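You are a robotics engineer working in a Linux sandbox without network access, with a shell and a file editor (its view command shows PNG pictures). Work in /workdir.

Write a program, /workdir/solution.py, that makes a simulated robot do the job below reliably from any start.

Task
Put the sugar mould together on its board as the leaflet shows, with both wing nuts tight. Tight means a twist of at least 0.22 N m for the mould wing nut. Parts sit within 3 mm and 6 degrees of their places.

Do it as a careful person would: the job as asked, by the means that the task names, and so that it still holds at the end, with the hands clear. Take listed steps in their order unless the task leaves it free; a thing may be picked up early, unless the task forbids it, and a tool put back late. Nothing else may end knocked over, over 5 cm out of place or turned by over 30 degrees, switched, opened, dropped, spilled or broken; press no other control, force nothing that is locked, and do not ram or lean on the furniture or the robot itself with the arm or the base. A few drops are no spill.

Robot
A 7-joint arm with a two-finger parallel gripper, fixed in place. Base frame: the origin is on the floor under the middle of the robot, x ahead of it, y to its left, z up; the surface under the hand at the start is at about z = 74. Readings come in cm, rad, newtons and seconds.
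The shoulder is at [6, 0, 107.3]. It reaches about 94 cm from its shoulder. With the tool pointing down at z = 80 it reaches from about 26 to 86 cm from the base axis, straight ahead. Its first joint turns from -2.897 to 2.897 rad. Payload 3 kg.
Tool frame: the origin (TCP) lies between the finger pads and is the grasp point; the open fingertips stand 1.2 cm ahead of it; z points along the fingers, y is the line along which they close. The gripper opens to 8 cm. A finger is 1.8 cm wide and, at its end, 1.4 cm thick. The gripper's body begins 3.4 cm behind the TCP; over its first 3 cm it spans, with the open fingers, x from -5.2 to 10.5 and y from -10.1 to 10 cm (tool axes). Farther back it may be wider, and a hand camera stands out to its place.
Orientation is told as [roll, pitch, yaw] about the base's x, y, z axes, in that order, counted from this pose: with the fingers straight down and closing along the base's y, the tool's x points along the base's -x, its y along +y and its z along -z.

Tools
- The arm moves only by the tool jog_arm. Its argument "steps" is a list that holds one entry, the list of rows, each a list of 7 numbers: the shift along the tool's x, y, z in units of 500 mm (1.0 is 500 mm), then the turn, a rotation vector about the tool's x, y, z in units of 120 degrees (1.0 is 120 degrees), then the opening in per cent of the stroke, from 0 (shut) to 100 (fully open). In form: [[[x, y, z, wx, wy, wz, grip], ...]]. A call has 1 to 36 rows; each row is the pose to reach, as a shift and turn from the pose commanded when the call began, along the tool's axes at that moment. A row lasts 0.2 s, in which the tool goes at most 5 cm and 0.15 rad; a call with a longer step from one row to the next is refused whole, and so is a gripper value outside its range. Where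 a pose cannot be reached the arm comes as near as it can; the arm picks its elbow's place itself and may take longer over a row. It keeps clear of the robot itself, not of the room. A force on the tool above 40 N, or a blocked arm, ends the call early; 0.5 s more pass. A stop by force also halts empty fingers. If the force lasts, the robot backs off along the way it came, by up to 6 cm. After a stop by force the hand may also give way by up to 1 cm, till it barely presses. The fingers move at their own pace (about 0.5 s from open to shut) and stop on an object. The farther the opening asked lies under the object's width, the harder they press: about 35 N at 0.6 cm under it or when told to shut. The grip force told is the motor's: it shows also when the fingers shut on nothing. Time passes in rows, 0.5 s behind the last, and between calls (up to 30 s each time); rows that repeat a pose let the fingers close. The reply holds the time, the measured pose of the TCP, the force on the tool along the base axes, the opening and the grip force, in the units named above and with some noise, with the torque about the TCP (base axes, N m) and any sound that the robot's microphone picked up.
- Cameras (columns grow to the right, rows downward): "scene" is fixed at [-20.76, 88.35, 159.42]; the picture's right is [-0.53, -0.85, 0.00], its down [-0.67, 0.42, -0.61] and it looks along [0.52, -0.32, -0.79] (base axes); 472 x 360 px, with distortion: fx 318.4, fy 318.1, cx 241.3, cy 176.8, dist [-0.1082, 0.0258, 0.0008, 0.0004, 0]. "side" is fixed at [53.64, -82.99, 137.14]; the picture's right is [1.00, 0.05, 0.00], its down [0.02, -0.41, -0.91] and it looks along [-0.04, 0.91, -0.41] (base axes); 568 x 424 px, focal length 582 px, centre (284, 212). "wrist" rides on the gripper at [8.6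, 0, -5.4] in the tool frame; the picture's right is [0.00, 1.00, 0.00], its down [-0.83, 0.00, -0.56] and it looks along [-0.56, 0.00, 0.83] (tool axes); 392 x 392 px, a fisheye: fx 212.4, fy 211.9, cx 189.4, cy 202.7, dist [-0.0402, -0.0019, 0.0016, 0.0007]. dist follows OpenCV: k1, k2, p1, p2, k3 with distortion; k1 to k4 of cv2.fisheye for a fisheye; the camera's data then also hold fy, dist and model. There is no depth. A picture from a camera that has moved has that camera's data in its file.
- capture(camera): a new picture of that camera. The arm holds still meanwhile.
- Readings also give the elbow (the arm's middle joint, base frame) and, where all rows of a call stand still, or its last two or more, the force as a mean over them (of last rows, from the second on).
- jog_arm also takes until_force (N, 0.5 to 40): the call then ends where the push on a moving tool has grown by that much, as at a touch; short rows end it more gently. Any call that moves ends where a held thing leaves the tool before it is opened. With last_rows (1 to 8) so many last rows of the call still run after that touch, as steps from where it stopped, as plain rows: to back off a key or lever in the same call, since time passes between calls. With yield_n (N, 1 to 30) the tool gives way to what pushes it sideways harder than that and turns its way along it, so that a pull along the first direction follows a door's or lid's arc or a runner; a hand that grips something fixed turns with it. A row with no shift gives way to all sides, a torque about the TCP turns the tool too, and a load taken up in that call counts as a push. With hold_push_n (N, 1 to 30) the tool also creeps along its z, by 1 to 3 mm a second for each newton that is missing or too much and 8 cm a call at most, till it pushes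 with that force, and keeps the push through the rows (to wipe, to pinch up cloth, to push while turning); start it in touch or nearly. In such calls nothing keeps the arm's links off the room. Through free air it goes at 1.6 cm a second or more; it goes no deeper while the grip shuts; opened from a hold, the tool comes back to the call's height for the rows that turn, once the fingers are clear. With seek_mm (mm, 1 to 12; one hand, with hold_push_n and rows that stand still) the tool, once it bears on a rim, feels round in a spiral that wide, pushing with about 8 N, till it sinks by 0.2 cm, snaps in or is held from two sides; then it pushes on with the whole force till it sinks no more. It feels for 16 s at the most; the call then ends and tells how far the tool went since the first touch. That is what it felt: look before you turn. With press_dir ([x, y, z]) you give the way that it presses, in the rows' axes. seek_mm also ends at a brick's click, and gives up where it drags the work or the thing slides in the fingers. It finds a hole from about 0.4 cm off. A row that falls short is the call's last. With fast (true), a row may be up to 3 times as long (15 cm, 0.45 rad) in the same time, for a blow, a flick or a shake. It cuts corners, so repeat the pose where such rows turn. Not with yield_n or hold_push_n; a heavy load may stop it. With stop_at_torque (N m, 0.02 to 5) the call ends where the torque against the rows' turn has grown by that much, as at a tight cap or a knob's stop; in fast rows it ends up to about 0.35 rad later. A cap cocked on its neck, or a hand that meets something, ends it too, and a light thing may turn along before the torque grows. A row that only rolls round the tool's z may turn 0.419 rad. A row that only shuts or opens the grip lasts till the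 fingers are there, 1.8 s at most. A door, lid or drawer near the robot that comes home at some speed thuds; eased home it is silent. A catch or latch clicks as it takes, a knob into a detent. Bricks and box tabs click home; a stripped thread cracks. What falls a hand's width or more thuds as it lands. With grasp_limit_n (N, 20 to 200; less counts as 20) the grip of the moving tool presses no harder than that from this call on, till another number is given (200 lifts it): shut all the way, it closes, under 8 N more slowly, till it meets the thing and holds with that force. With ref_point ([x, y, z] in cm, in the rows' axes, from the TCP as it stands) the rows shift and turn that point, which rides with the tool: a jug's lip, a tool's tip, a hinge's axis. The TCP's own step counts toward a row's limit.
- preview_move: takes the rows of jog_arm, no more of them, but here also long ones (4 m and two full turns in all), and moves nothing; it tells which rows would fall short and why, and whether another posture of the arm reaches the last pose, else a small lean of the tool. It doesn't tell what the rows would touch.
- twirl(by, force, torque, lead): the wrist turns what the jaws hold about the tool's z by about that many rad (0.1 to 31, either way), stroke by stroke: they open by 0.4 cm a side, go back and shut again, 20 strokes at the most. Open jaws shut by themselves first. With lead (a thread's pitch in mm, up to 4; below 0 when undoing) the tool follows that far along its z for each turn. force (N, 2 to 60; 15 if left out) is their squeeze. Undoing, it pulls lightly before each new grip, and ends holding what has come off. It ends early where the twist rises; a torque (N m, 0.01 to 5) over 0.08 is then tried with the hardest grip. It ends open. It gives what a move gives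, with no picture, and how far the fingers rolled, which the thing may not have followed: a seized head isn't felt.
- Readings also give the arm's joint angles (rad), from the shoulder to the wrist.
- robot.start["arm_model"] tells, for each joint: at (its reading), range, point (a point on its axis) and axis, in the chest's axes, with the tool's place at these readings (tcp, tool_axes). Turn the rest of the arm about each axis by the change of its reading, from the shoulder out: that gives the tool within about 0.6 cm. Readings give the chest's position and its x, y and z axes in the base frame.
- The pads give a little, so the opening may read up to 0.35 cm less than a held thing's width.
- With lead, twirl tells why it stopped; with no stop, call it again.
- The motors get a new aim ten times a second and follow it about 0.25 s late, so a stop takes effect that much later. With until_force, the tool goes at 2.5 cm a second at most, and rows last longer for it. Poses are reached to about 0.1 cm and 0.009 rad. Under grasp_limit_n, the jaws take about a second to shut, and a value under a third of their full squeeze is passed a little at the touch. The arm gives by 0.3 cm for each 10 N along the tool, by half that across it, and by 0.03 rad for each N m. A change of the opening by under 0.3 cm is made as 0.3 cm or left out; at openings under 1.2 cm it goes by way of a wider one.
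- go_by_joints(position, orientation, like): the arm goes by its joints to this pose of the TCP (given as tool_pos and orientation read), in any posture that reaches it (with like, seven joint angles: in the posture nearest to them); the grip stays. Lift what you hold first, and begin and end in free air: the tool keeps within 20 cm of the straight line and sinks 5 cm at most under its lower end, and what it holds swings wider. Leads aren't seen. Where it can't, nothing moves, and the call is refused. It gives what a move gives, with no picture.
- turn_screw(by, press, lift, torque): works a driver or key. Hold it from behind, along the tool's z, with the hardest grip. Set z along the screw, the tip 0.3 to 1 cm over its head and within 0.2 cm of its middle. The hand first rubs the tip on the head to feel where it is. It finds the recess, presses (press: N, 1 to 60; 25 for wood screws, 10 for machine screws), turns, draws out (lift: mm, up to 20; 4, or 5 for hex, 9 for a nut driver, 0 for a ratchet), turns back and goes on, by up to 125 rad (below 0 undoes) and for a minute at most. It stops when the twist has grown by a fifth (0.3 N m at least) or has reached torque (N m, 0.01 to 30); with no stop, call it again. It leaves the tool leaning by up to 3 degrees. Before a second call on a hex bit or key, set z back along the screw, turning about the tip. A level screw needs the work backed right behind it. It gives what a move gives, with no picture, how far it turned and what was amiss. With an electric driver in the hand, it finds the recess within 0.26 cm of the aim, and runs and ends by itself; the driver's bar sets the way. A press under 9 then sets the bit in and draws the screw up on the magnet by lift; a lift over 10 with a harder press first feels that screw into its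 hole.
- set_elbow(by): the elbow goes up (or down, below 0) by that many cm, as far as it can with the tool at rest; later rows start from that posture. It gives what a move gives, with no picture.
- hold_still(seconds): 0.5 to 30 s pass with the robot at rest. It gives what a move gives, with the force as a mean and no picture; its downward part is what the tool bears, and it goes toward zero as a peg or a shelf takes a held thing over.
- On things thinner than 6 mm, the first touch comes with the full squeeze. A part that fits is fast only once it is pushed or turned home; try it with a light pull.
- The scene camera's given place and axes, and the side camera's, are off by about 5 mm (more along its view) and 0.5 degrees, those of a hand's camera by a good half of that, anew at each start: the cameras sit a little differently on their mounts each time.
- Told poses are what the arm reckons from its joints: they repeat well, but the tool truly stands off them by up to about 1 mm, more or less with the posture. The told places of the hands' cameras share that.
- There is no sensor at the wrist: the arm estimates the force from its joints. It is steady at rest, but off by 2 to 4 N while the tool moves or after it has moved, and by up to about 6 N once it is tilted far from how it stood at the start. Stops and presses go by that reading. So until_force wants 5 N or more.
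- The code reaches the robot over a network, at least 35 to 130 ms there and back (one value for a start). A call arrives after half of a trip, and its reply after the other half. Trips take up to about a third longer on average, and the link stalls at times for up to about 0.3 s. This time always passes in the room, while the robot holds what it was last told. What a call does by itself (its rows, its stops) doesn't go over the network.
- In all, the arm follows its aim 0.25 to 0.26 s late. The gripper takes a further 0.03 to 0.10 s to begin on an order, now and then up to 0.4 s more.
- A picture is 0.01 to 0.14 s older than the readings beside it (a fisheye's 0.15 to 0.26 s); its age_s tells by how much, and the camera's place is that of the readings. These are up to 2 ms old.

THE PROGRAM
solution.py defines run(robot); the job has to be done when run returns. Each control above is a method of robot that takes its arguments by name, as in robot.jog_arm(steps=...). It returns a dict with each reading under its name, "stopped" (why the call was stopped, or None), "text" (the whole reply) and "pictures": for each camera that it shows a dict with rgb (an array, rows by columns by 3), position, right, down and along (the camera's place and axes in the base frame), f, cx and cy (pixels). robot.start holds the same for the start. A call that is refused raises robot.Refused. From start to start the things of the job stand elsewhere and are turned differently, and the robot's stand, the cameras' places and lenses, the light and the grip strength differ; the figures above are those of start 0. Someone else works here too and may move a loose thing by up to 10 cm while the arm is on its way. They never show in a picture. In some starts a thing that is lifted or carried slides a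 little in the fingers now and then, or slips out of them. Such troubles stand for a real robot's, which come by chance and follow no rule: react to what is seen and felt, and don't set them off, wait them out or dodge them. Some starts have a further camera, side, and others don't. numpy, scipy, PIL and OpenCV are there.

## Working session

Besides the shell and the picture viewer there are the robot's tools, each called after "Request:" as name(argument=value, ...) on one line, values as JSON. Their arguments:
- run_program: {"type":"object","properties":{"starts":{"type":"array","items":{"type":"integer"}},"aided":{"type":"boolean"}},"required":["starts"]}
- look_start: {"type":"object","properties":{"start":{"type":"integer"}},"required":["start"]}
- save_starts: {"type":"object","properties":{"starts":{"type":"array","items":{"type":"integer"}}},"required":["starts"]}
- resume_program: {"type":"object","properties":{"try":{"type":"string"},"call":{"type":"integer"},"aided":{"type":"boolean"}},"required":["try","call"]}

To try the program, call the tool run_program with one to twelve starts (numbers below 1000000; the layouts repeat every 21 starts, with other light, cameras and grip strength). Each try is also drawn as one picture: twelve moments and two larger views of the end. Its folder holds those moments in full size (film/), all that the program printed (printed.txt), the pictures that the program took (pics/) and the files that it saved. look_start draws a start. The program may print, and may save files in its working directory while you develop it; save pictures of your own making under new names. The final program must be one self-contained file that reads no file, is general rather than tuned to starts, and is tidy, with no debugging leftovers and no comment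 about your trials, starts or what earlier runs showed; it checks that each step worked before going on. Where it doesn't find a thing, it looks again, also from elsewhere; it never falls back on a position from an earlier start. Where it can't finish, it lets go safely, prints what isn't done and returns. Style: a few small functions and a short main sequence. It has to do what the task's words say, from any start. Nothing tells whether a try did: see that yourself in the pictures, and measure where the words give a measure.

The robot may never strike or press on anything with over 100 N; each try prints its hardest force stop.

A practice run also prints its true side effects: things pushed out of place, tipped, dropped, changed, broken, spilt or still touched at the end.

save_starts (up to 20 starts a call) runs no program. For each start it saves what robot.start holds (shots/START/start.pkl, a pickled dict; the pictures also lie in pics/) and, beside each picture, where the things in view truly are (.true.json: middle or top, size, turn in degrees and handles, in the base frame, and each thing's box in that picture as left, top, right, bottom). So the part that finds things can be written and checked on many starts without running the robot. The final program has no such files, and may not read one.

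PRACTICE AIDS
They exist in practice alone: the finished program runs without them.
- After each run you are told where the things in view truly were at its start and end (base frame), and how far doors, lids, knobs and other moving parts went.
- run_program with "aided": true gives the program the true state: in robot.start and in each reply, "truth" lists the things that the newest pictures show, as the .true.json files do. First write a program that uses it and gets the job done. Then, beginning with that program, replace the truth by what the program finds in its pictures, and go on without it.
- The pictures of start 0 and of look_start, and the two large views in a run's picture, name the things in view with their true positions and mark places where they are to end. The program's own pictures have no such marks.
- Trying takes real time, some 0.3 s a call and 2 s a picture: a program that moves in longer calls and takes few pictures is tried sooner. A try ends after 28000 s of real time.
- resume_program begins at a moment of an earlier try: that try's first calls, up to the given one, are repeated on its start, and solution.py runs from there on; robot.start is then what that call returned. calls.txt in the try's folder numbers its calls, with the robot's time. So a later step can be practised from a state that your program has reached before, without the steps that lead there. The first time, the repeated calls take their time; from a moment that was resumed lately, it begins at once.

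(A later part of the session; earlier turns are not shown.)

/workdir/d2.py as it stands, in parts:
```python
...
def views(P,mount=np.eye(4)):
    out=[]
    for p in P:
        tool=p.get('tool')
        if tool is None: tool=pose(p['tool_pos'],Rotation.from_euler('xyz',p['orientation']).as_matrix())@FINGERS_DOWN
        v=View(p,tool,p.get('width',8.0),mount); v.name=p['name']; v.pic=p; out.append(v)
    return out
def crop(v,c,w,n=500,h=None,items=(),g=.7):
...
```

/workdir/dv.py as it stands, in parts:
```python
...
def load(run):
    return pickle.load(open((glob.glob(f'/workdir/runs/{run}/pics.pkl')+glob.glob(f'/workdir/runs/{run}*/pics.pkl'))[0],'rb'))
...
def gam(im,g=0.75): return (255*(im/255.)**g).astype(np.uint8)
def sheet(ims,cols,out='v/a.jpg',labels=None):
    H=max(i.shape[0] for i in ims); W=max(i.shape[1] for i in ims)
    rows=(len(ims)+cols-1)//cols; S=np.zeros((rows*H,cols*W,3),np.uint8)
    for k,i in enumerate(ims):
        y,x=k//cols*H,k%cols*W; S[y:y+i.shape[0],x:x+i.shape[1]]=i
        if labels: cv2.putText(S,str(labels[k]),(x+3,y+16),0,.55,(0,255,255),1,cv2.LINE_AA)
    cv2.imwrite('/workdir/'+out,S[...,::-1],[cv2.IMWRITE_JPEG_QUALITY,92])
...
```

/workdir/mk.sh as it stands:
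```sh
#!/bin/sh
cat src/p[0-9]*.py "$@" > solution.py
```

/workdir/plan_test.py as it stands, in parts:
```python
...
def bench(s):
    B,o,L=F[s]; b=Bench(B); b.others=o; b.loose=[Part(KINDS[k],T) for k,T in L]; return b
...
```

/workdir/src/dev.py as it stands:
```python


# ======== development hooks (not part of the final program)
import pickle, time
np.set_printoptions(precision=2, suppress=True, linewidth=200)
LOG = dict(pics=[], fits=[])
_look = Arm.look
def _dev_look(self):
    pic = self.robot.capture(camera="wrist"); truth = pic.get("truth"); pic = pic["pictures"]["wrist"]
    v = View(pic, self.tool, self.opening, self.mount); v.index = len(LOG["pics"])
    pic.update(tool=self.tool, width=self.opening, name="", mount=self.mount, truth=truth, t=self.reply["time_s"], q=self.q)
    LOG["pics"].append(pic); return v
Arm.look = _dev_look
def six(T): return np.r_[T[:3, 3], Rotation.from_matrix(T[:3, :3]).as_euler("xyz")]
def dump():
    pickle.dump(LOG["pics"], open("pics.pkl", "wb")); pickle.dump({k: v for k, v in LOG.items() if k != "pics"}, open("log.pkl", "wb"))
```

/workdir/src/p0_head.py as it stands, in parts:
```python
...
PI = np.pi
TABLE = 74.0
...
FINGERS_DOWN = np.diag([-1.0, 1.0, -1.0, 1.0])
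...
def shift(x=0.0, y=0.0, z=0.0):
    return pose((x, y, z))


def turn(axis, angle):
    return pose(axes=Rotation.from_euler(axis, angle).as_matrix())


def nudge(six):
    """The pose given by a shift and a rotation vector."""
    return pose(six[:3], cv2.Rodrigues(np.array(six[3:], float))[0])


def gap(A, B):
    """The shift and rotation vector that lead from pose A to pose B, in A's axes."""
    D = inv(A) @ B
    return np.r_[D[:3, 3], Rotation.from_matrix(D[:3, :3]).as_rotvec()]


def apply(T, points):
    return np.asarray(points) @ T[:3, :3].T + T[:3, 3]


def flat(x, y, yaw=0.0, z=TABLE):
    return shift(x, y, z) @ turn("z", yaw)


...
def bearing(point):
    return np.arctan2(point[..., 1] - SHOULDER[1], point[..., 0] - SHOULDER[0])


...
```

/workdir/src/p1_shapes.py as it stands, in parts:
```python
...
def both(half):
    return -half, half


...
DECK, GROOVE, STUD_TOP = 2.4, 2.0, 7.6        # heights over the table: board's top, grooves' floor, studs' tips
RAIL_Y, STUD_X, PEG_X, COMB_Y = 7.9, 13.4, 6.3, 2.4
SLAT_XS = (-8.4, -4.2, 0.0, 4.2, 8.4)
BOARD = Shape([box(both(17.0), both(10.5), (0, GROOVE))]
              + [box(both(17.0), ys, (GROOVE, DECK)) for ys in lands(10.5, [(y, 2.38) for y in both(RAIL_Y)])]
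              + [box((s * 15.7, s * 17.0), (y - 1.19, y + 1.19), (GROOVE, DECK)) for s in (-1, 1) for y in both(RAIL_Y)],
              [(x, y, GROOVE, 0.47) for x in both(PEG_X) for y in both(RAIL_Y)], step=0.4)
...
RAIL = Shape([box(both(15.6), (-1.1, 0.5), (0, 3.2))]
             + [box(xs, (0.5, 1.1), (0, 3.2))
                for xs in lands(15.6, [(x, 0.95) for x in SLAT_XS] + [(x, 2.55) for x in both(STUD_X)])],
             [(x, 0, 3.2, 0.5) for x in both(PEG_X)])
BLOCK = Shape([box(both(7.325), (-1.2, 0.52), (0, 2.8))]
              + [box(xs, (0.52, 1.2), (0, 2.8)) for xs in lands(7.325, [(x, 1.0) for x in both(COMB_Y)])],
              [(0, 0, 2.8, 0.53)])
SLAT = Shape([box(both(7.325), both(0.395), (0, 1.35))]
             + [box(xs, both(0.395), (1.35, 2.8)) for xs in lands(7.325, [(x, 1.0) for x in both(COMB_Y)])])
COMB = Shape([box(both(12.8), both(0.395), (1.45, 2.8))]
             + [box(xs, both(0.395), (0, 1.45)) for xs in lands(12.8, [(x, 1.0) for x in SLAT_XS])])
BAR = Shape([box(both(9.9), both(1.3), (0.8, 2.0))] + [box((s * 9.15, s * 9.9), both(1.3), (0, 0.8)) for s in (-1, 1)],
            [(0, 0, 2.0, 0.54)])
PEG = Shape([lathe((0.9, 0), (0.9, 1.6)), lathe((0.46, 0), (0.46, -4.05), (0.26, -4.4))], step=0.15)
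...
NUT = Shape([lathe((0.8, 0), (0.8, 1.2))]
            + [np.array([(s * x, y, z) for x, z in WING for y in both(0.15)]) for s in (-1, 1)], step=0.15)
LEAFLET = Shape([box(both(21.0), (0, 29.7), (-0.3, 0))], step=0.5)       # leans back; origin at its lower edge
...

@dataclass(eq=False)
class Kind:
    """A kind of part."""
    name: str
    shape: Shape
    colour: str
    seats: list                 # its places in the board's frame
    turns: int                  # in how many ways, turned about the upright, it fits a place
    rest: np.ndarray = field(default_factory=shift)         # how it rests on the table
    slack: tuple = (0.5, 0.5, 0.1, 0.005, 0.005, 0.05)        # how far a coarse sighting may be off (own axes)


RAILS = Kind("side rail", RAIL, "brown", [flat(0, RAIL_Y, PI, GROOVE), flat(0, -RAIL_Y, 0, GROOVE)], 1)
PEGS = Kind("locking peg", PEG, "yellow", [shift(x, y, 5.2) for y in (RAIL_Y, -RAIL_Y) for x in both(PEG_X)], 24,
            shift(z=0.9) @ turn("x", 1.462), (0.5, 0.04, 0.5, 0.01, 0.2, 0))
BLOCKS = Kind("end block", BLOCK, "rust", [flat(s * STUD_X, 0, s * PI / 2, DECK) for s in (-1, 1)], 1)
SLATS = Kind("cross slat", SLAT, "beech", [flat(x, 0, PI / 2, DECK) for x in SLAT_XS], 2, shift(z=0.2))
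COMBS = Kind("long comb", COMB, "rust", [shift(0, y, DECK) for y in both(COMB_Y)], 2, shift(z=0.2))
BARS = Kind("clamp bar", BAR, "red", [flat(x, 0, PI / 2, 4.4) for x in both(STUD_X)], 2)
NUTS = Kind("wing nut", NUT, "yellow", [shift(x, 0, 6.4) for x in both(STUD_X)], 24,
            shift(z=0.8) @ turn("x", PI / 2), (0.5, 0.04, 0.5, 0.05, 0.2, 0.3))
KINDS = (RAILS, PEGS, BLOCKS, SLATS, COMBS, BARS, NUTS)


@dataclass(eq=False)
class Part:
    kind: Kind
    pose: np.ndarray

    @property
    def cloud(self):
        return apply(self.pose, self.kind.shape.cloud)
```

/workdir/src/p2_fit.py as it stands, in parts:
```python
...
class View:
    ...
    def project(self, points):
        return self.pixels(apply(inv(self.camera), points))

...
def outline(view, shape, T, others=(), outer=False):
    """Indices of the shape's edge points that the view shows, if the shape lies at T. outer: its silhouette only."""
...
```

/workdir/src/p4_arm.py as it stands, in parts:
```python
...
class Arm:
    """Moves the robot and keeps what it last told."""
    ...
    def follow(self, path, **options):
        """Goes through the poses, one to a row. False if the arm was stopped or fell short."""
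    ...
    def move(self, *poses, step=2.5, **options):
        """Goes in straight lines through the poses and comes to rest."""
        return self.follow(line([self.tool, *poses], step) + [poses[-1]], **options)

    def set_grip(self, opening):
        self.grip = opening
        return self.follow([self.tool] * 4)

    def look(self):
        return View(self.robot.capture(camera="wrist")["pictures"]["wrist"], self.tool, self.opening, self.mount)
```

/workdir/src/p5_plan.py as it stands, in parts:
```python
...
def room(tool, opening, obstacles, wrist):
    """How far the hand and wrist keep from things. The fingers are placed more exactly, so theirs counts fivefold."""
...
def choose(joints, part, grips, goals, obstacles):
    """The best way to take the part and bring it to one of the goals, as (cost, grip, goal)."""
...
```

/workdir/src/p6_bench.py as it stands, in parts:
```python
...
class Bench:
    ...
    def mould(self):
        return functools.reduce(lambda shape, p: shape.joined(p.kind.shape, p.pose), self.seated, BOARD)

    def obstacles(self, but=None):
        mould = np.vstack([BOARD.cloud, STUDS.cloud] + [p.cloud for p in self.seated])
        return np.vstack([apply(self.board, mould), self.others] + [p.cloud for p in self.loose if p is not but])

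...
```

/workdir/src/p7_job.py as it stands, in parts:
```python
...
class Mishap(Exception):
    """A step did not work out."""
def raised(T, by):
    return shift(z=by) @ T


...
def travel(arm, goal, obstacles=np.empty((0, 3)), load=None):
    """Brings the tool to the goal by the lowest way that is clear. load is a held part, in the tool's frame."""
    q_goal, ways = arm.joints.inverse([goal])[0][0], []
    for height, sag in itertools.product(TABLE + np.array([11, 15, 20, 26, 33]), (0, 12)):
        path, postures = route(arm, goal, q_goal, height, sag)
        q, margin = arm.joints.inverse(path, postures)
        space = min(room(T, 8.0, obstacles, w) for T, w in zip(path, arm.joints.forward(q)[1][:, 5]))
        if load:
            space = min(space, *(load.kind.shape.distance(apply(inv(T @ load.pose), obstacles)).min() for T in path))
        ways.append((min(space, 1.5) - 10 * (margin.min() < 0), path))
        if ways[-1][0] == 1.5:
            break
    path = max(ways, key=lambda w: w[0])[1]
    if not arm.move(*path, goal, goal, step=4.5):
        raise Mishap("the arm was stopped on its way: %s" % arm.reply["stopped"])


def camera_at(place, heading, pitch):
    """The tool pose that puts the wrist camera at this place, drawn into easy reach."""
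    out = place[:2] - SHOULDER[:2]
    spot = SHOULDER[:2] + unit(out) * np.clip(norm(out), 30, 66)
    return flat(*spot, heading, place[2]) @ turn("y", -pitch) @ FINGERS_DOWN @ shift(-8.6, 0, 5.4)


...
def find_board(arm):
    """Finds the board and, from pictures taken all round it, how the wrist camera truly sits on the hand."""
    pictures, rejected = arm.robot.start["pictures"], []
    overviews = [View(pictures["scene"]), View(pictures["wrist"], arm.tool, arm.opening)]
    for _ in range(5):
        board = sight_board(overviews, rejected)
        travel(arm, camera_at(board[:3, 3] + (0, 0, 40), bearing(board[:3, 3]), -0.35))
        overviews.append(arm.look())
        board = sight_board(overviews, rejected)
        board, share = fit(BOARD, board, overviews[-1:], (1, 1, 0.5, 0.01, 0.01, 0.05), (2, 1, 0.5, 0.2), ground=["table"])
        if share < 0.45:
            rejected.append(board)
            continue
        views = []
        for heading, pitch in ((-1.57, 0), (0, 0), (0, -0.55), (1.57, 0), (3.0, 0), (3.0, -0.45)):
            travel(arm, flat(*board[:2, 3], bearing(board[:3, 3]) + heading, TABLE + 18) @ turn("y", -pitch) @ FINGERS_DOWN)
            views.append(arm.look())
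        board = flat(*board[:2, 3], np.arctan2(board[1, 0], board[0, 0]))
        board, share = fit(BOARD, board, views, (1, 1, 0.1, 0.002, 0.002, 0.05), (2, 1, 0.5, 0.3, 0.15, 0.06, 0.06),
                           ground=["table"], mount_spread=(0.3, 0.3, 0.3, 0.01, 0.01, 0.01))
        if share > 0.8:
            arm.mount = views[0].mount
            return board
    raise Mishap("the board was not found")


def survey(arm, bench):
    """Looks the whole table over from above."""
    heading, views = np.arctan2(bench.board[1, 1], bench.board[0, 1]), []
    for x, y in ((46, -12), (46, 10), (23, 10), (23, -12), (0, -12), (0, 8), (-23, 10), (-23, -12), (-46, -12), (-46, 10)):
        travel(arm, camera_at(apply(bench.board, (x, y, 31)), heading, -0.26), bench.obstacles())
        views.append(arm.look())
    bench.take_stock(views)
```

```bash
cd /workdir; python - <<'E'
s=open('src/p7_job.py').read()
s=s.replace("min(room(T, 8.0, obstacles, w)","min(room(T, round(max(arm.opening, arm.grip), 1), obstacles, w)")
s=s.replace('''        for heading, pitch in ((-1.57, 0), (0, 0), (0, -0.55), (1.57, 0), (3.0, 0), (3.0, -0.45)):
            travel(arm, flat(*board[:2, 3], bearing(board[:3, 3]) + heading, TABLE + 18) @ turn("y", -pitch) @ FINGERS_DOWN)
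''','''        for x, heading, pitch in ((0, -1.57, 0), (9, 0, 0), (0, 0, 0.55), (-9, 0, 0), (0, 1.57, 0), (0, 3, 0), (0, 3, 0.45)):
            spot = apply(board, (x, 0, 18))
            travel(arm, flat(*spot[:2], bearing(spot) + heading, spot[2]) @ turn("y", pitch) @ FINGERS_DOWN)
''')
s=s.replace('''    for x, y in ((46, -12), (46, 10), (23, 10), (23, -12), (0, -12), (0, 8), (-23, 10), (-23, -12), (-46, -12), (-46, 10)):
        travel(arm, camera_at(apply(bench.board, (x, y, 31)), heading, -0.26), bench.obstacles())
''','''    back_row = [((x, 18, 34), 0) for x in (-46, -23, 0, 23, 46)]
    front_row = [((x, -10, 31), -0.26) for x in (46, 23, 0, -23, -46)]
    for place, pitch in back_row + front_row:
        travel(arm, camera_at(apply(bench.board, place), heading, pitch), bench.obstacles())
''').replace("np.clip(norm(out), 30, 66)","np.clip(norm(out), 30, 70)")
s=s.replace('''def survey(arm, bench):
    """Looks the whole table over from above."""
''','''def survey(arm, bench):
    """Looks the whole table over from above."""
    arm.grip = 8.0
''')
open('src/p7_job.py','w').write(s)
s=open('src/p1_shapes.py').read()
s=s[:s.index('@dataclass(eq=False)')]+'''@dataclass(eq=False)
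class Kind:
    """A kind of part. slack and slide hold six freedoms, in the part's own axes."""
    name: str
    shape: Shape
    colour: str
    seats: list                 # its places in the board's frame
    turns: int                  # in how many ways, turned about the upright, it fits a place
    stops: tuple                # heights over its seat where it is lined up, and the last one, where it is let go
    rest: np.ndarray = field(default_factory=shift)         # how it rests on the table
    slack: tuple = (0.5, 0.5, 0.1, 0.005, 0.005, 0.05)      # how far a coarse sighting may be off
    slide: tuple = (0.5, 0.1, 0.2, 0.02, 0.08, 0.015)       # how far it may be off in the fingers


RAILS = Kind("side rail", RAIL, "brown", [flat(0, RAIL_Y, PI, GROOVE), flat(0, -RAIL_Y, 0, GROOVE)], 1, (1.4, 0))
PEGS = Kind("locking peg", PEG, "yellow", [shift(x, y, 5.2) for y in (RAIL_Y, -RAIL_Y) for x in both(PEG_X)], 24, (5.2, 3.0),
            shift(z=0.9) @ turn("x", 1.462), (0.5, 0.04, 0.5, 0.01, 0.2, 0), (0.1, 0.15, 0.15, 0.05, 0.02, 0))
BLOCKS = Kind("end block", BLOCK, "rust", [flat(s * STUD_X, 0, s * PI / 2, DECK) for s in (-1, 1)], 1, (6.0, 3.5, 0))
SLATS = Kind("cross slat", SLAT, "beech", [flat(x, 0, PI / 2, DECK) for x in SLAT_XS], 2, (3.6, 0), shift(z=0.2))
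COMBS = Kind("long comb", COMB, "rust", [shift(0, y, DECK) for y in both(COMB_Y)], 2, (3.6, 0), shift(z=0.2))
BARS = Kind("clamp bar", BAR, "red", [flat(x, 0, PI / 2, 4.4) for x in both(STUD_X)], 2, (3.3, 0))
NUTS = Kind("wing nut", NUT, "yellow", [shift(x, 0, 6.4) for x in both(STUD_X)], 24, (2.0, 1.0),
            shift(z=0.8) @ turn("x", PI / 2), (0.5, 0.04, 0.5, 0.05, 0.2, 0.1), (0.1, 0.15, 0.15, 0.08, 0.05, 0.05))
KINDS = (RAILS, PEGS, BLOCKS, SLATS, COMBS, BARS, NUTS)


@dataclass(eq=False)
class Part:
    kind: Kind
    pose: np.ndarray

    @property
    def cloud(self):
        return apply(self.pose, self.kind.shape.cloud)
'''
open('src/p1_shapes.py','w').write(s)
E
cat > src/p8_act.py <<'E'


# ---------------------------------------------------------------- handling parts

HOVER = 5.5


def lower(arm, *poses, force=9):
    """Comes down gently through the poses. False if something was in the way."""
    return arm.move(*poses, step=0.4, until_force=force)


def take(arm, bench, part, grip):
    """Looks at the part from close by, grips and lifts it. Gives it as held, in the tool's frame."""
    kind, arm.grip = part.kind, grip.opening
    travel(arm, raised(part.pose @ grip.come, HOVER), bench.obstacles())
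    others = [(p.kind.shape, p.pose) for p in bench.loose if p is not part]
    T, share = fit(kind.shape, part.pose, [arm.look()], kind.slack, (0.8, 0.4, 0.15, 0.06), others, ("table", "pale"))
    if share < 0.45 or norm(gap(part.pose, T)[:3]) > 1.2:
        raise Mishap("the %s is no longer where it was" % kind.name)
    part.pose, tool = T, T @ grip.come
    if not lower(arm, raised(tool, HOVER - 1), tool):
        raise Mishap("the fingers met something beside the %s" % kind.name)
    arm.set_grip(0)
    if abs(arm.opening + 0.1 - grip.width) > 0.45:
        raise Mishap("the fingers missed the %s" % kind.name)
    bench.loose.remove(part)
    if not arm.move(raised(arm.tool, HOVER), step=1.0):
        raise Mishap("the %s did not come up" % kind.name)
    return Part(kind, inv(grip.hold))


def measure(arm, bench, held):
    """Finds, in one picture, how the part lies in the fingers and where the mould is."""
    view, kind = arm.look(), held.kind
    T, share = fit(kind.shape, arm.tool @ held.pose, [view], kind.slide, (0.3, 0.3, 0.15, 0.06, 0.04))
    held.pose = inv(arm.tool) @ T
    bench.board, seen = fit(bench.mould(), bench.board, [view], (0.2, 0.2, 0.1, 0.004, 0.004, 0.01), (0.3, 0.15, 0.06, 0.04),
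                            [(kind.shape, T)])
    return min(share, seen)


def set_in(arm, bench, held, seat):
    """Lines the held part up over its seat (board's frame), stop by stop, and lowers it."""
    def tool(height):
        return bench.board @ raised(seat, height) @ inv(held.pose)

    stops = held.kind.stops
    travel(arm, tool(stops[0]), bench.obstacles(), held)
    for height, next_height in zip(stops, stops[1:]):
        for _ in range(3):
            measure(arm, bench, held)
            off = gap(arm.tool, tool(height))
            if norm(off[:3]) < 0.25 and norm(off[3:]) < 0.02:
                break
            arm.move(tool(height + 0.3), tool(height), step=0.5)
        if not lower(arm, tool(height), tool(next_height)):
            return False
    return True


def let_go(arm, opening):
    arm.set_grip(opening)
    arm.move(raised(arm.tool, HOVER), step=1.0)


def inspect(arm, bench, kind, seat):
    """How the part truly lies at its seat, in the board's frame, and the share of its edges that were seen there."""
    view = arm.look()
    bench.board, _ = fit(bench.mould(), bench.board, [view], (0.2, 0.2, 0.1, 0.004, 0.004, 0.01), (0.3, 0.15, 0.06),
                         [(kind.shape, bench.board @ seat)])
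    T, share = fit(kind.shape, bench.board @ seat, [view], (0.1, 0.1, 0.2, 0.02, 0.02, 0.01 * (kind is not PEGS)),
                   others=[(bench.mould(), bench.board)])
    return inv(bench.board) @ T, share
E
cat >> src/dev.py <<'E'
_fit = fit
SHAPES = dict(BOARD=BOARD, RAIL=RAIL, BLOCK=BLOCK, SLAT=SLAT, COMB=COMB, BAR=BAR, PEG=PEG, NUT=NUT, LEAFLET=LEAFLET)
def fit(shape, T, views, *a, **k):
    U, share = _fit(shape, T, views, *a, **k)
    if len(views) == 1 and hasattr(views[0], "index"):
        name = ([n for n, s in SHAPES.items() if s is shape] + ["MOULD"])[0]
        LOG["fits"].append(dict(name=name, pic=views[0].index, T0=T, T=U, share=share, by=sys._getframe(1).f_code.co_name))
        g = gap(T, U); print("    #%d %s %s %.2f" % (views[0].index, sys._getframe(1).f_code.co_name, name, share), g[:3], np.round(g[3:] * 1000).astype(int))
    return U, share
import sys
_note = Arm.note
def _dev_note(self, reply):
    ok = _note(self, reply)
    extra = [l for l in reply["text"].split("\n") if ":" not in l or l.split(":")[0] not in ("time_s", "tool_pos", "orientation", "contact_force", "moment", "gripper_width", "finger_force", "joint angles", "elbow", "chest position", "chest axes", "joints allow a turn about the tool's z of")]
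    if not ok or any(l.strip() for l in extra): print("    !! t=%.1f" % reply["time_s"], reply["stopped"], extra, reply["contact_force"], reply["gripper_width"])
    return ok
Arm.note = _dev_note
E
cat > src/x4.py <<'E'


def run(robot):
    try:
        arm=Arm(robot); bench=Bench(find_board(arm)); survey(arm,bench)
        for kind in KINDS[:6]:
            for seat in kind.seats:
                seats=[seat@turn('z',2*PI*i/kind.turns) for i in range(kind.turns)]
                goals=[bench.board@raised(s,kind.stops[-1]) for s in seats]
                c,grip,goal,part=min([(*choose(arm.joints,p,(grips_to_upend if kind.turns>2 else grips_on_wood)(p),goals,bench.obstacles(p)),p) for p in bench.loose if p.kind is kind],key=lambda w:w[0])
                if grip is None: print('no way',kind.name); continue
                s=raised(inv(bench.board)@goal,-kind.stops[-1])
                print(kind.name,'cost %.1f'%c,'t',arm.reply['time_s'],six(grip.hold))
                held=take(arm,bench,part,grip); print('    width',arm.opening,arm.reply['finger_force'])
                ok=set_in(arm,bench,held,s); print('    set',ok,arm.reply['contact_force'],gap(bench.board@raised(s,kind.stops[-1]),arm.tool@held.pose))
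                measure(arm,bench,held)
                let_go(arm,round(grip.width+.8,1))
                if kind is PEGS:
                    arm.look(); top=bench.board@raised(seat,1.6+1.15); 
                    T=flat(*top[:2,3],bearing(top[:3,3]),top[2,3])@FINGERS_DOWN
                    arm.grip=0; travel(arm,raised(T,5),bench.obstacles()); arm.look()
                    ok=lower(arm,raised(T,-.2),force=25); print('    push',ok,arm.reply['contact_force'],arm.tool[2,3]-T[2,3]); arm.move(raised(T,4))
                T,share=inspect(arm,bench,kind,s); print('    seat',gap(s,T)[:3],np.round(1000*gap(s,T)[3:]),'%.2f'%share)
                bench.seated.append(Part(kind,s))
    finally: dump()
E
sh mk.sh src/dev.py src/x4.py
```

```text
(no output)
```

Request:
run_program(starts=[7])

```text
start 7: the program ran to its end; ended at 639 s after 281 calls; force stops 0; side effects: none; picture: runs/010_start7/film.png
truly, at the start (base frame, cm): side rail middle [52.4, 48.0, 75.6], turned -5.0 degrees; end block middle [70.5, -0.4, 75.4], turned -7.0 degrees; long comb middle [57.4, 66.1, 75.4], turned -177.0 degrees; red clamp bar middle [34.9, 32.9, 75.0], turned -14.0 degrees; side rail middle [55.0, 71.2, 75.6], turned -3.0 degrees; end block middle [69.6, -24.4, 75.4], turned 116.0 degrees; long comb middle [51.4, 55.4, 75.4], turned -178.0 degrees; red clamp bar middle [34.2, 11.3, 75.0], turned -4.0 degrees; cross slat middle [41.0, -3.3, 75.8], turned -92.0 degrees; cross slat middle [40.8, -7.3, 75.8], turned -92.0 degrees; cross slat middle [47.4, 1.8, 75.4], turned 84.0 degrees; cross slat middle [47.1, -30.2, 75.4], turned -176.0 degrees; cross slat middle [40.5, -19.3, 75.8], turned -92.0 degrees; yellow locking peg middle [56.8, -25.7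, 74.7], turned 59.0 degrees; yellow locking peg middle [63.0, -10.7, 74.7], turned 92.0 degrees; yellow locking peg middle [74.0, -15.6, 74.7], turned 47.0 degrees
truly, at the end (base frame, cm): side rail middle [59.5, 21.9, 77.6], turned 90.0 degrees; end block middle [51.6, 8.5, 77.8], turned 90.0 degrees; long comb middle [54.1, 21.5, 79.8], turned 90.0 degrees; red clamp bar middle [51.5, 35.3, 80.2], turned -90.0 degrees; side rail middle [43.6, 22.0, 77.6], turned -90.0 degrees; end block middle [51.6, 35.4, 77.8], turned -90.0 degrees; long comb middle [49.2, 22.0, 78.5], turned 90.0 degrees; red clamp bar middle [53.6, 0.0, 75.3], turned 90.0 degrees; cross slat middle [51.5, 17.7, 77.8], turned -90.0 degrees; cross slat middle [51.5, 26.1, 77.8], turned -90.0 degrees; cross slat middle [51.4, 13.5, 77.8], turned -90.0 degrees; cross slat middle [51.6, 30.4, 77.8], turned -90.0 degrees; cross slat middle [51.6, 22.0, 77.8], turned 90.0 degrees; yellow locking peg middle [59.4, 28.2, 77.9], turned -133.0 degrees; yellow locking peg middle [59.4, 15.6, 77.9], turned -104.0 degrees; yellow locking peg middle [43.6, 28.2, 77.9], turned 73.0 degrees
-0.  ] [ 0 -1  1]
    #89 inspect COMB 0.70 [-0.    0.01  0.11] [-1 -1 -4]
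    seat [-0.    0.01  0.11] [-1. -1. -4.] 0.70
clamp bar cost 4.1 t 568.5 [-5.    0.    2.1   3.14  0.    3.14]
    !! t=582.2 None ['mean force: [0.55, 0.36, 1.23]'] [0.2, -0.2, 1.3] 4.37
    #90 take BAR 0.94 [-0.06  0.01  0.02] [ 0  1 -2]
    !! t=587.8 None ['mean force: [1.03, -0.35, 3.03]'] [1.0, -0.5, 3.9] 2.6
    width 2.57 22.0
    !! t=594.0 None ['mean force: [1.14, 0.3, 0.21]'] [1.3, 0.4, 0.0] 2.57
    #91 measure BAR 0.87 [ 0.04  0.01 -0.37] [-13   5  -2]
    #91 measure MOULD 0.60 [ 0.02 -0.13  0.07] [  4  -2 -10]
    #92 measure BAR 0.83 [ 0.01 -0.01  0.03] [-5  1  1]
    #92 measure MOULD 0.61 [ 0.03  0.11 -0.08] [ 0 -1 10]
    set True [0.5, 0.9, 4.3] [ 0.01  0.02  0.15 -0.   -0.   -0.  ]
    #93 measure BAR 0.81 [-0.01 -0.02  0.08] [ -5 -12  -1]
    #93 measure MOULD 0.52 [0.02 0.   0.01] [-1  2 -1]
    !! t=601.1 None ['mean force: [1.43, 0.84, 1.22]'] [1.6, 0.8, 0.7] 3.37
    #94 inspect MOULD 0.60 [-0.08  0.04  0.03] [ 1 -1  0]
    #94 inspect BAR 0.41 [ 0.03 -0.09  0.3 ] [ 8 11 -6]
    seat [ 0.03 -0.09  0.3 ] [ 8. 11. -6.] 0.41
clamp bar cost 4.6 t 603.1 [ 0.    0.    2.2   3.14 -0.2  -0.  ]
    !! t=618.2 None ['mean force: [0.92, -0.45, 1.04]'] [1.2, -0.4, 1.3] 4.35
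    #95 take BAR 0.99 [ 0.09 -0.04  0.04] [ 0 -2 -1]
    !! t=623.9 None ['mean force: [1.44, -0.24, 1.59]'] [1.9, -0.5, 1.3] 2.62
    width 2.62 22.8
    !! t=631.0 None ['mean force: [1.51, -0.4, 0.31]'] [1.4, -0.5, 0.4] 2.62
    #96 measure BAR 0.90 [-0.05 -0.09 -0.32] [ 8 -9  9]
    #96 measure MOULD 0.59 [-0.06 -0.04 -0.05] [ 1  2 -2]
    #97 measure BAR 0.89 [ 0.02 -0.01 -0.05] [ 2 -3  2]
    #97 measure MOULD 0.57 [ 0.01  0.01 -0.02] [0 1 0]
    !! t=635.2 stopped in row 6: the force on the tool changed by as much as was asked; the commanded pose now lies on the row's line, as far along as the tool got ["stopped in row 6: the force on the tool changed by as much as was asked; the commanded pose now lies on the row's line, as far along as the tool got"] [0.9, -0.5, 2.7] 2.57
    set False [0.9, -0.5, 2.7] [ 0.02 -0.01  2.43  0.    0.   -0.  ]
    #98 measure BAR 0.95 [-0.28  0.06  0.01] [ -8 155 -12]
    #98 measure MOULD 0.60 [-0.02 -0.02  0.04] [0 1 1]
    !! t=637.3 None ['mean force: [1.33, -0.01, 0.63]'] [1.3, 0.0, 0.6] 3.37
    #99 inspect MOULD 0.62 [ 0.05  0.01 -0.  ] [-1  1 -1]
    #99 inspect BAR 0.46 [ 0.01 -0.13 -0.02] [10  0 -1]
    seat [ 0.01 -0.13 -0.02] [10. -0. -1.] 0.46
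```

```bash
cd /workdir; sed -i "s/if not ok or any(l.strip() for l in extra)/extra = [l[:90] for l in extra if l.strip() and not l.startswith(('mean force', 'stopped in'))]\n    if not ok or extra/; s/reply\[\"stopped\"\], extra/str(reply['stopped'])[:70], extra/" src/dev.py; grep -v "mean force" runs/010_start7/printed.txt | sed 's/  */ /g; s/\[ /[/g; s/0\./\./g' | cut -c1-150 | awk '/^(side|lock|end|cross|long)/{n[$2]++; show=(n[$2]<=1 || $2=="comb" || ($2=="peg" && n[$2]<3))} /^clamp/{show=0} show||/seat|push/'
```

```text
side rail cost 1.6 t 69.6 [. . 2.9 3.14 . 3.14]
 #18 take RAIL .87 [.04 .05 .05] [-1 3 -1]
 width 2.19 23.1
 #19 measure RAIL .80 [. -.03 -.03] [4 1 0]
 #19 measure BOARD .95 [.02 -.03 .01] [-1 0 -1]
 set True [-.2, .3, 3.5] [-.03 -.04 .14 -. . .01]
 #20 measure RAIL .80 [-.05 .01 .04] [-8 12 -1]
 #20 measure BOARD .98 [.04 -.01 .01] [-1 0 -1]
 #21 inspect BOARD .93 [-.05 .02 -.04] [1 0 0]
 #21 inspect RAIL .75 [-.04 . .1 ] [5 9 4]
 seat [-.04 . .1 ] [5. 9. 4.] .75
 seat [-.02 -. .06] [4. -1. -1.] .79
locking peg cost 2.7 t 135.6 [. .53 1.13 3.14 -1.01 -1.57]
 #27 take PEG .65 [.03 -. -.02] [-3 -12 0]
 width 1.67 23.1
 #28 measure PEG .42 [-.02 .07 -.02] [-12 -1 0]
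 #28 measure MOULD .83 [-.03 -.03 .06] [3 -5 1]
 set True [.8, -.3, 1.7] [.01 -. -. -. -.01 . ]
 #29 measure PEG .72 [-.03 .03 .02] [-6 -2 0]
 #29 measure MOULD .79 [.04 .02 .03] [3 -3 1]
 push True [.9, .1, 5.6] .07848721232213052
 #32 inspect MOULD .76 [-.01 .04 -.05] [-1 -3 3]
 #32 inspect PEG .76 [. .01 .04] [2 3 0]
 seat [. .01 .04] [2. 3. -.] .76
locking peg cost 2.8 t 177.5 [. .53 1.13 -3.14 -1.01 -1.57]
 #33 take PEG .76 [.01 . .02] [-5 -9 0]
 width 1.67 22.7
 #34 measure PEG .81 [-.05 -.02 .04] [1 -4 0]
 #34 measure MOULD .74 [.01 -.06 .03] [-1 1 -3]
 set True [.2, -.9, 2.2] [.02 -. .06 -. . . ]
 #35 measure PEG .79 [-. . .04] [-3 -1 0]
 #35 measure MOULD .75 [-.03 .01 -. ] [-1 -1 1]
 push True [2.0, -.3, 4.1] -.10443382609977903
 #38 inspect MOULD .81 [-.08 -. -.18] [1 10 -1]
 #38 inspect PEG .73 [.04 -.03 .02] [1 1 0]
 seat [.04 -.03 .02] [1. 1. -.] .73
 push True [-.7, -.4, 11.5] .14008696110830954
 seat [-.03 .04 -.02] [-. -2. -.] .60
 push True [-1.4, -.3, 1.5] .11229354049415008
 seat [-.02 -.03 .05] [2. 1. -.] .66
end block cost 2.1 t 295.4 [-3.9 . 2.5 3.14 . 3.14]
 #51 take BLOCK .94 [.1 .05 -.03] [0 -1 0]
 width 2.36 22.9
 #52 measure BLOCK .91 [-.07 .03 .06] [0 -3 1]
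 #52 measure MOULD .78 [.03 -.01 .08] [-1 0 1]
 #53 measure BLOCK .83 [.03 -.01 -.01] [4 -3 1]
 #53 measure MOULD .74 [.02 -.01 -.02] [1 -1 0]
 !! t=322.1 stopped in row 5: the force on the tool changed by as much as was asked; the commanded pose now lies on the row's line, as far along as th
 set False [-1.2, -.6, .8] [-.01 -.04 2.61 -. .01 . ]
 #54 measure BLOCK .87 [-. .05 -.03] [3 7 1]
 #54 measure MOULD .76 [.01 .01 . ] [1 0 0]
 #55 inspect MOULD .78 [-.08 .05 .03] [-1 -1 -1]
 #55 inspect BLOCK .92 [-.02 .03 -.07] [-5 5 -7]
 seat [-.02 .03 -.07] [-5. 5. -7.] .92
 seat [.03 .09 .01] [-9. 6. -2.] .27
cross slat cost 2.2 t 356.7 [-4. . 2.5 3.14 . 3.14]
 #61 take SLAT .94 [-.1 -.07 .03] [0 0 -6]
 width .73 23.4
 #62 measure SLAT .83 [.09 .02 -.14] [1 -23 -2]
 #62 measure MOULD .69 [.04 -.02 .01] [-3 0 -1]
 #63 measure SLAT .90 [-.24 .02 -.05] [8 23 1]
 #63 measure MOULD .71 [-. -.02 . ] [-1 0 0]
 !! t=385.1 stopped in row 12: the force on the tool changed by as much as was asked; the commanded pose now lies on the row's line, as far along as t
 set False [1.9, -.1, .0] [-. .01 .39 -. .01 -. ]
 #64 measure SLAT .56 [.33 . .1 ] [0 -32 0]
 #64 measure MOULD .72 [-.02 -.01 -.01] [2 -1 1]
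 #65 inspect MOULD .67 [-.04 .02 .01] [-1 0 1]
 #65 inspect SLAT .93 [. -. .01] [-1 6 -3]
 seat [. -. .01] [-1. 6. -3.] .93
 seat [-.01 -. .03] [-1. -3. -.] .56
 seat [.05 .01 -.02] [4. -2. 4.] .93
 seat [.02 .03 .01] [-5. 3. 2.] .93
 seat [.02 .04 .08] [-7. 6. 2.] .90
long comb cost 2.8 t 517.1 [6.3 -. 2.5 3.14 . -. ]
 #82 take COMB .94 [.08 .03 .07] [1 -1 -3]
 width .77 23.2
 #83 measure COMB .78 [-.1 .05 -.02] [3 -2 -1]
 #83 measure MOULD .64 [.06 -.05 .06] [2 -5 3]
 !! t=539.9 stopped in row 9: the force on the tool changed by as much as was asked; the commanded pose now lies on the row's line, as far along as th
 set False [-.3, -.4, 3.5] [-.08 .07 1.32 . . -. ]
 #84 measure COMB .81 [-.04 .01 -.04] [-2 -8 0]
 #84 measure MOULD .65 [-.02 .05 -.01] [2 -1 -2]
 #85 inspect MOULD .64 [-.02 -.05 -.01] [1 1 -1]
 #85 inspect COMB .65 [-. .03 .16] [-1 1 0]
 seat [-. .03 .16] [-1. 1. -.] .65
long comb cost 4.9 t 543.9 [2.1 -. 2.7 3.14 -.4 -. ]
 #86 take COMB .72 [.01 -. .03] [-1 0 -4]
 width .77 23.0
 #87 measure COMB .90 [-.16 .01 .01] [-2 -15 3]
 #87 measure MOULD .57 [-.03 .03 . ] [-4 5 1]
 !! t=564.4 stopped in row 5: the force on the tool changed by as much as was asked; the commanded pose now lies on the row's line, as far along as th
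 set False [1.5, .2, .5] [.03 .06 2.83 . -.01 -. ]
 #88 measure COMB .93 [.07 .03 .02] [-3 -42 -3]
 #88 measure MOULD .61 [-.03 .03 -.02] [-2 -2 1]
 #89 inspect MOULD .65 [.04 -.01 -. ] [0 -1 1]
 #89 inspect COMB .70 [-. .01 .11] [-1 -1 -4]
 seat [-. .01 .11] [-1. -1. -4.] .70
 seat [.03 -.09 .3 ] [8. 11. -6.] .41
 seat [.01 -.13 -.02] [1. -. -1.] .46
```

```bash
cd /workdir; cat > show.py <<'E'
"show.py run i j k ... [w=cm] : logged pictures with the fits drawn on"
exec(open('d2.py').read())
run=sys.argv[1]; P=load(run); L=pickle.load(open(glob.glob(f'runs/{run}*/log.pkl')[0],'rb')); opt=dict(a.split('=') for a in sys.argv[2:] if '=' in a); ims=[]
S=dict(BOARD=BOARD,RAIL=RAIL,BLOCK=BLOCK,SLAT=SLAT,COMB=COMB,BAR=BAR,PEG=PEG,NUT=NUT)
I=[int(a) for a in sys.argv[2:] if '=' not in a]; z=float(opt.get('z',1.3))
for i in I:
    v=views([P[i]],P[i]['mount'])[0]; F=[f for f in L['fits'] if f['pic']==i and f['name'] in S] if opt.get('fit','1')=='1' else []
    if 'w' in opt:
        c=F[0]['T'][:3,3] if F and 'tcp' not in opt else apply(v.tool,(0,0,float(opt.get('tcp',2))))
        ims.append(crop(v,c,float(opt['w']),int(300*z),items=[(S[f['name']],f['T']) for f in F]))
    else:
        im=cv2.resize(gam(P[i]['rgb'][:330]),None,fx=z,fy=z,interpolation=cv2.INTER_CUBIC)
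        for f in F:
            sh=S[f['name']]
            for x,y in (v.project(apply(f['T'],sh.points[outline(v,sh,f['T'])]))+.5)*z-.5: cv2.circle(im,(int(x*16),int(y*16)),12,(0,255,255),-1,cv2.LINE_AA,4)
        ims.append(im)
sheet(ims,int(opt.get('c',3)),labels=I)
E
python show.py 010_start7 82 83 84 87 88 89 91 96 98
```

```text
(no output)
```

View /workdir/v/a.jpg

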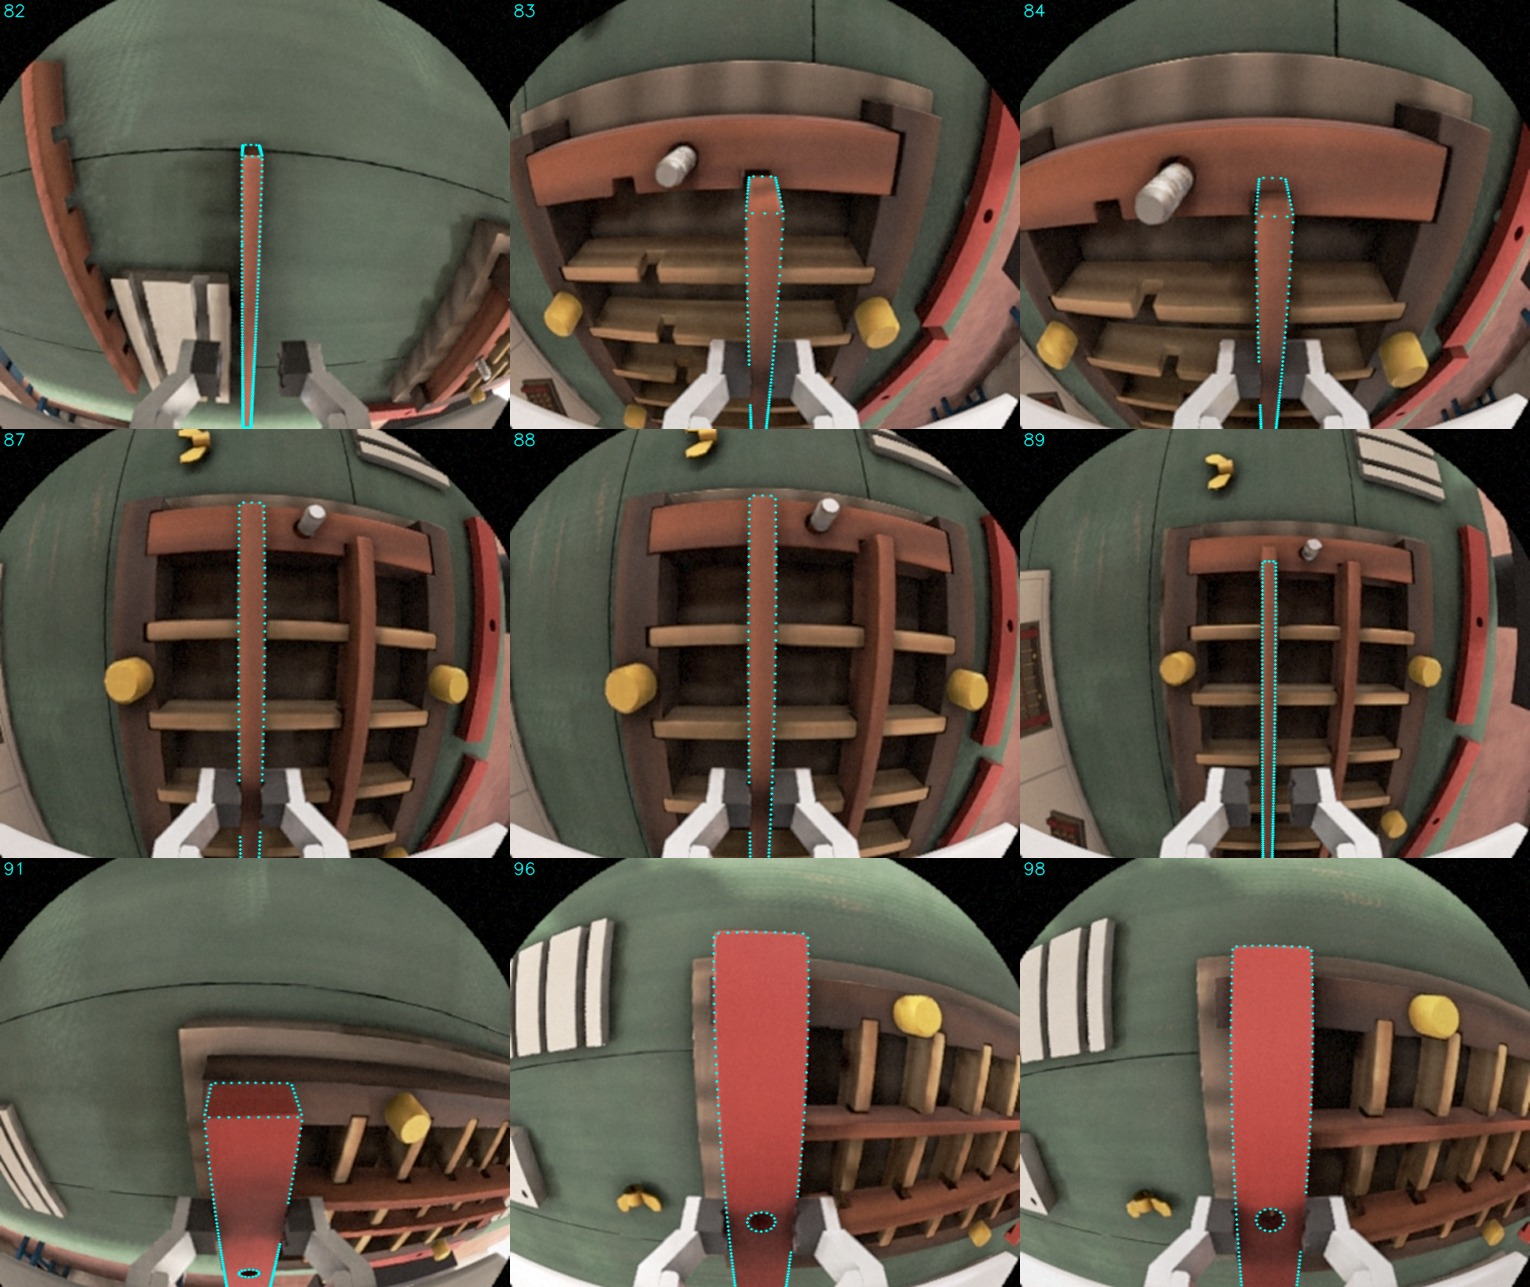

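```bash
cd /workdir; cat > src/x5.py <<'E'


def run(robot):
    arm=Arm(robot); rng=np.random.default_rng(1)
    base=flat(50,-8,0.3,92)@FINGERS_DOWN
    travel(arm,base)
    p=arm.look(); print(p.told[:3].tolist())
    def trial(name,fn,n=8):
        E=[]
        for i in range(n):
            arm.move(raised(base,1),base)
            T=base@nudge(np.r_[rng.normal(0,.1,3),rng.normal(0,.008,3)])
            U=fn(T); g=gap(U,arm.tool); E.append(np.r_[g[:3]*10,g[3:]*1000])
        E=np.array(E); print(name,'mean',E.mean(0),'sd',E.std(0))
    def a(T): lower(arm,T,raised(T,-.8)); return raised(T,-.8)
    def a2(T): lower(arm,T,raised(T,-3)); return raised(T,-3)
    def b(T): arm.follow([raised(T,.4),T,T]); return T
    def c(T): arm.follow([raised(T,-.3),raised(T,-.6),raised(T,-.6)]); return raised(T,-.6)
    def d(T): arm.follow([raised(T,-.3),raised(T,-.6)]+[raised(T,-.6)]*6); return raised(T,-.6)
    def e(T): arm.follow([raised(T,-.2*k) for k in range(1,5)],until_force=9); return raised(T,-.8)
    def f(T): arm.follow([raised(T,-.1*k) for k in range(1,9)],until_force=9); return raised(T,-.8)
    def g(T): arm.follow([raised(T,-.5*k) for k in range(1,3)],until_force=9); return raised(T,-1)
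    def h(T):
        arm.follow([T@nudge([0,0,0,0,0,.03]),raised(T,-.3),raised(T,-.6),raised(T,-.6)]); return raised(T,-.6)
    for n,fn in dict(a=a,a2=a2,b=b,c=c,d=d,e=e,f=f,g=g,h=h).items(): trial(n,fn)
E
sh mk.sh src/dev.py src/x5.py
```

```text
(no output)
```

Request:
run_program(starts=[14])

```text
start 14: the program ran to its end; ended at 214 s after 146 calls; force stops 0; side effects: none; picture: runs/011_start14/film.png
truly, at the start (base frame, cm): side rail middle [10.3, 63.7, 75.6], turned 42.0 degrees; end block middle [55.3, 42.1, 75.4], turned -41.0 degrees; long comb middle [2.4, 79.9, 75.8], turned 38.0 degrees; red clamp bar middle [12.3, 44.0, 75.0], turned 32.0 degrees; side rail middle [7.0, 68.7, 75.6], turned 46.0 degrees; end block middle [64.8, 3.5, 75.4], turned -75.0 degrees; long comb middle [4.9, 76.7, 75.8], turned 38.0 degrees; red clamp bar middle [29.3, 29.3, 75.0], turned 38.0 degrees; cross slat middle [43.2, 23.9, 75.8], turned -42.0 degrees; cross slat middle [46.1, 21.3, 75.8], turned -42.0 degrees; cross slat middle [32.0, 18.7, 75.4], turned -131.0 degrees; cross slat middle [52.1, 15.9, 75.8], turned -42.0 degrees; cross slat middle [59.5, 10.2, 75.4], turned -44.0 degrees; yellow locking peg middle [69.3, 38.4, 74.7], turned 166.0 degrees; yellow locking peg middle [74.1, 24.6, 74.7], turned 53.0 degrees; yellow locking peg middle [79.5, 25.9, 74.7], turned -137.0 degrees
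truly, at the end (base frame, cm): side rail middle [10.3, 63.7, 75.6], turned 42.0 degrees; end block middle [55.3, 42.1, 75.4], turned -41.0 degrees; long comb middle [2.4, 79.9, 75.8], turned 38.0 degrees; red clamp bar middle [12.3, 44.0, 75.0], turned 32.0 degrees; side rail middle [7.0, 68.7, 75.6], turned 46.0 degrees; end block middle [64.8, 3.5, 75.4], turned -75.0 degrees; long comb middle [4.9, 76.7, 75.8], turned 38.0 degrees; red clamp bar middle [29.3, 29.3, 75.0], turned 38.0 degrees; cross slat middle [43.2, 23.9, 75.8], turned -42.0 degrees; cross slat middle [46.1, 21.3, 75.8], turned -42.0 degrees; cross slat middle [32.0, 18.7, 75.4], turned -131.0 degrees; cross slat middle [52.1, 15.9, 75.8], turned -42.0 degrees; cross slat middle [59.5, 10.2, 75.4], turned -44.0 degrees; yellow locking peg middle [69.3, 38.4, 74.7], turned 166.0 degrees; yellow locking peg middle [74.1, 24.6, 74.7], turned 53.0 degrees; yellow locking peg middle [79.5, 25.9, 74.7], turned -137.0 degrees
[[-0.2961, 0.7891, 0.5381, 41.65], [0.9551, 0.2431, 0.1693, -10.6], [0.0027, 0.5641, -0.8257, 97.51]]
a mean [-0.1   0.13  0.18 -0.02 -0.68  0.72] sd [0.25 0.37 0.35 3.49 3.06 3.21]
a2 mean [-0.36  0.1   0.13  0.1  -0.44  0.8 ] sd [0.28 0.47 0.37 3.11 2.02 3.44]
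b mean [-0.01  0.   -0.09 -1.92 -0.21 -0.13] sd [0.17 0.3  0.26 3.54 3.88 2.69]
c mean [-0.09  0.07  0.2   1.6   0.55 -0.54] sd [0.46 0.18 0.34 2.9  3.37 2.01]
d mean [ 0.01 -0.02  0.01 -1.67  1.95 -0.06] sd [0.35 0.18 0.4  3.76 2.8  2.82]
e mean [-0.25  0.24  0.18  0.66  1.03  0.16] sd [0.33 0.33 0.23 3.43 1.51 3.64]
f mean [-0.02  0.24  0.24 -0.01  0.06 -0.35] sd [0.41 0.29 0.23 2.59 2.49 3.48]
g mean [-0.21  0.07  0.12 -0.5  -0.32 -0.12] sd [0.37 0.33 0.39 3.13 4.36 3.16]
h mean [-0.22 -0.    0.01 -1.03  0.92  1.68] sd [0.24 0.42 0.2  2.16 3.48 2.84]
```

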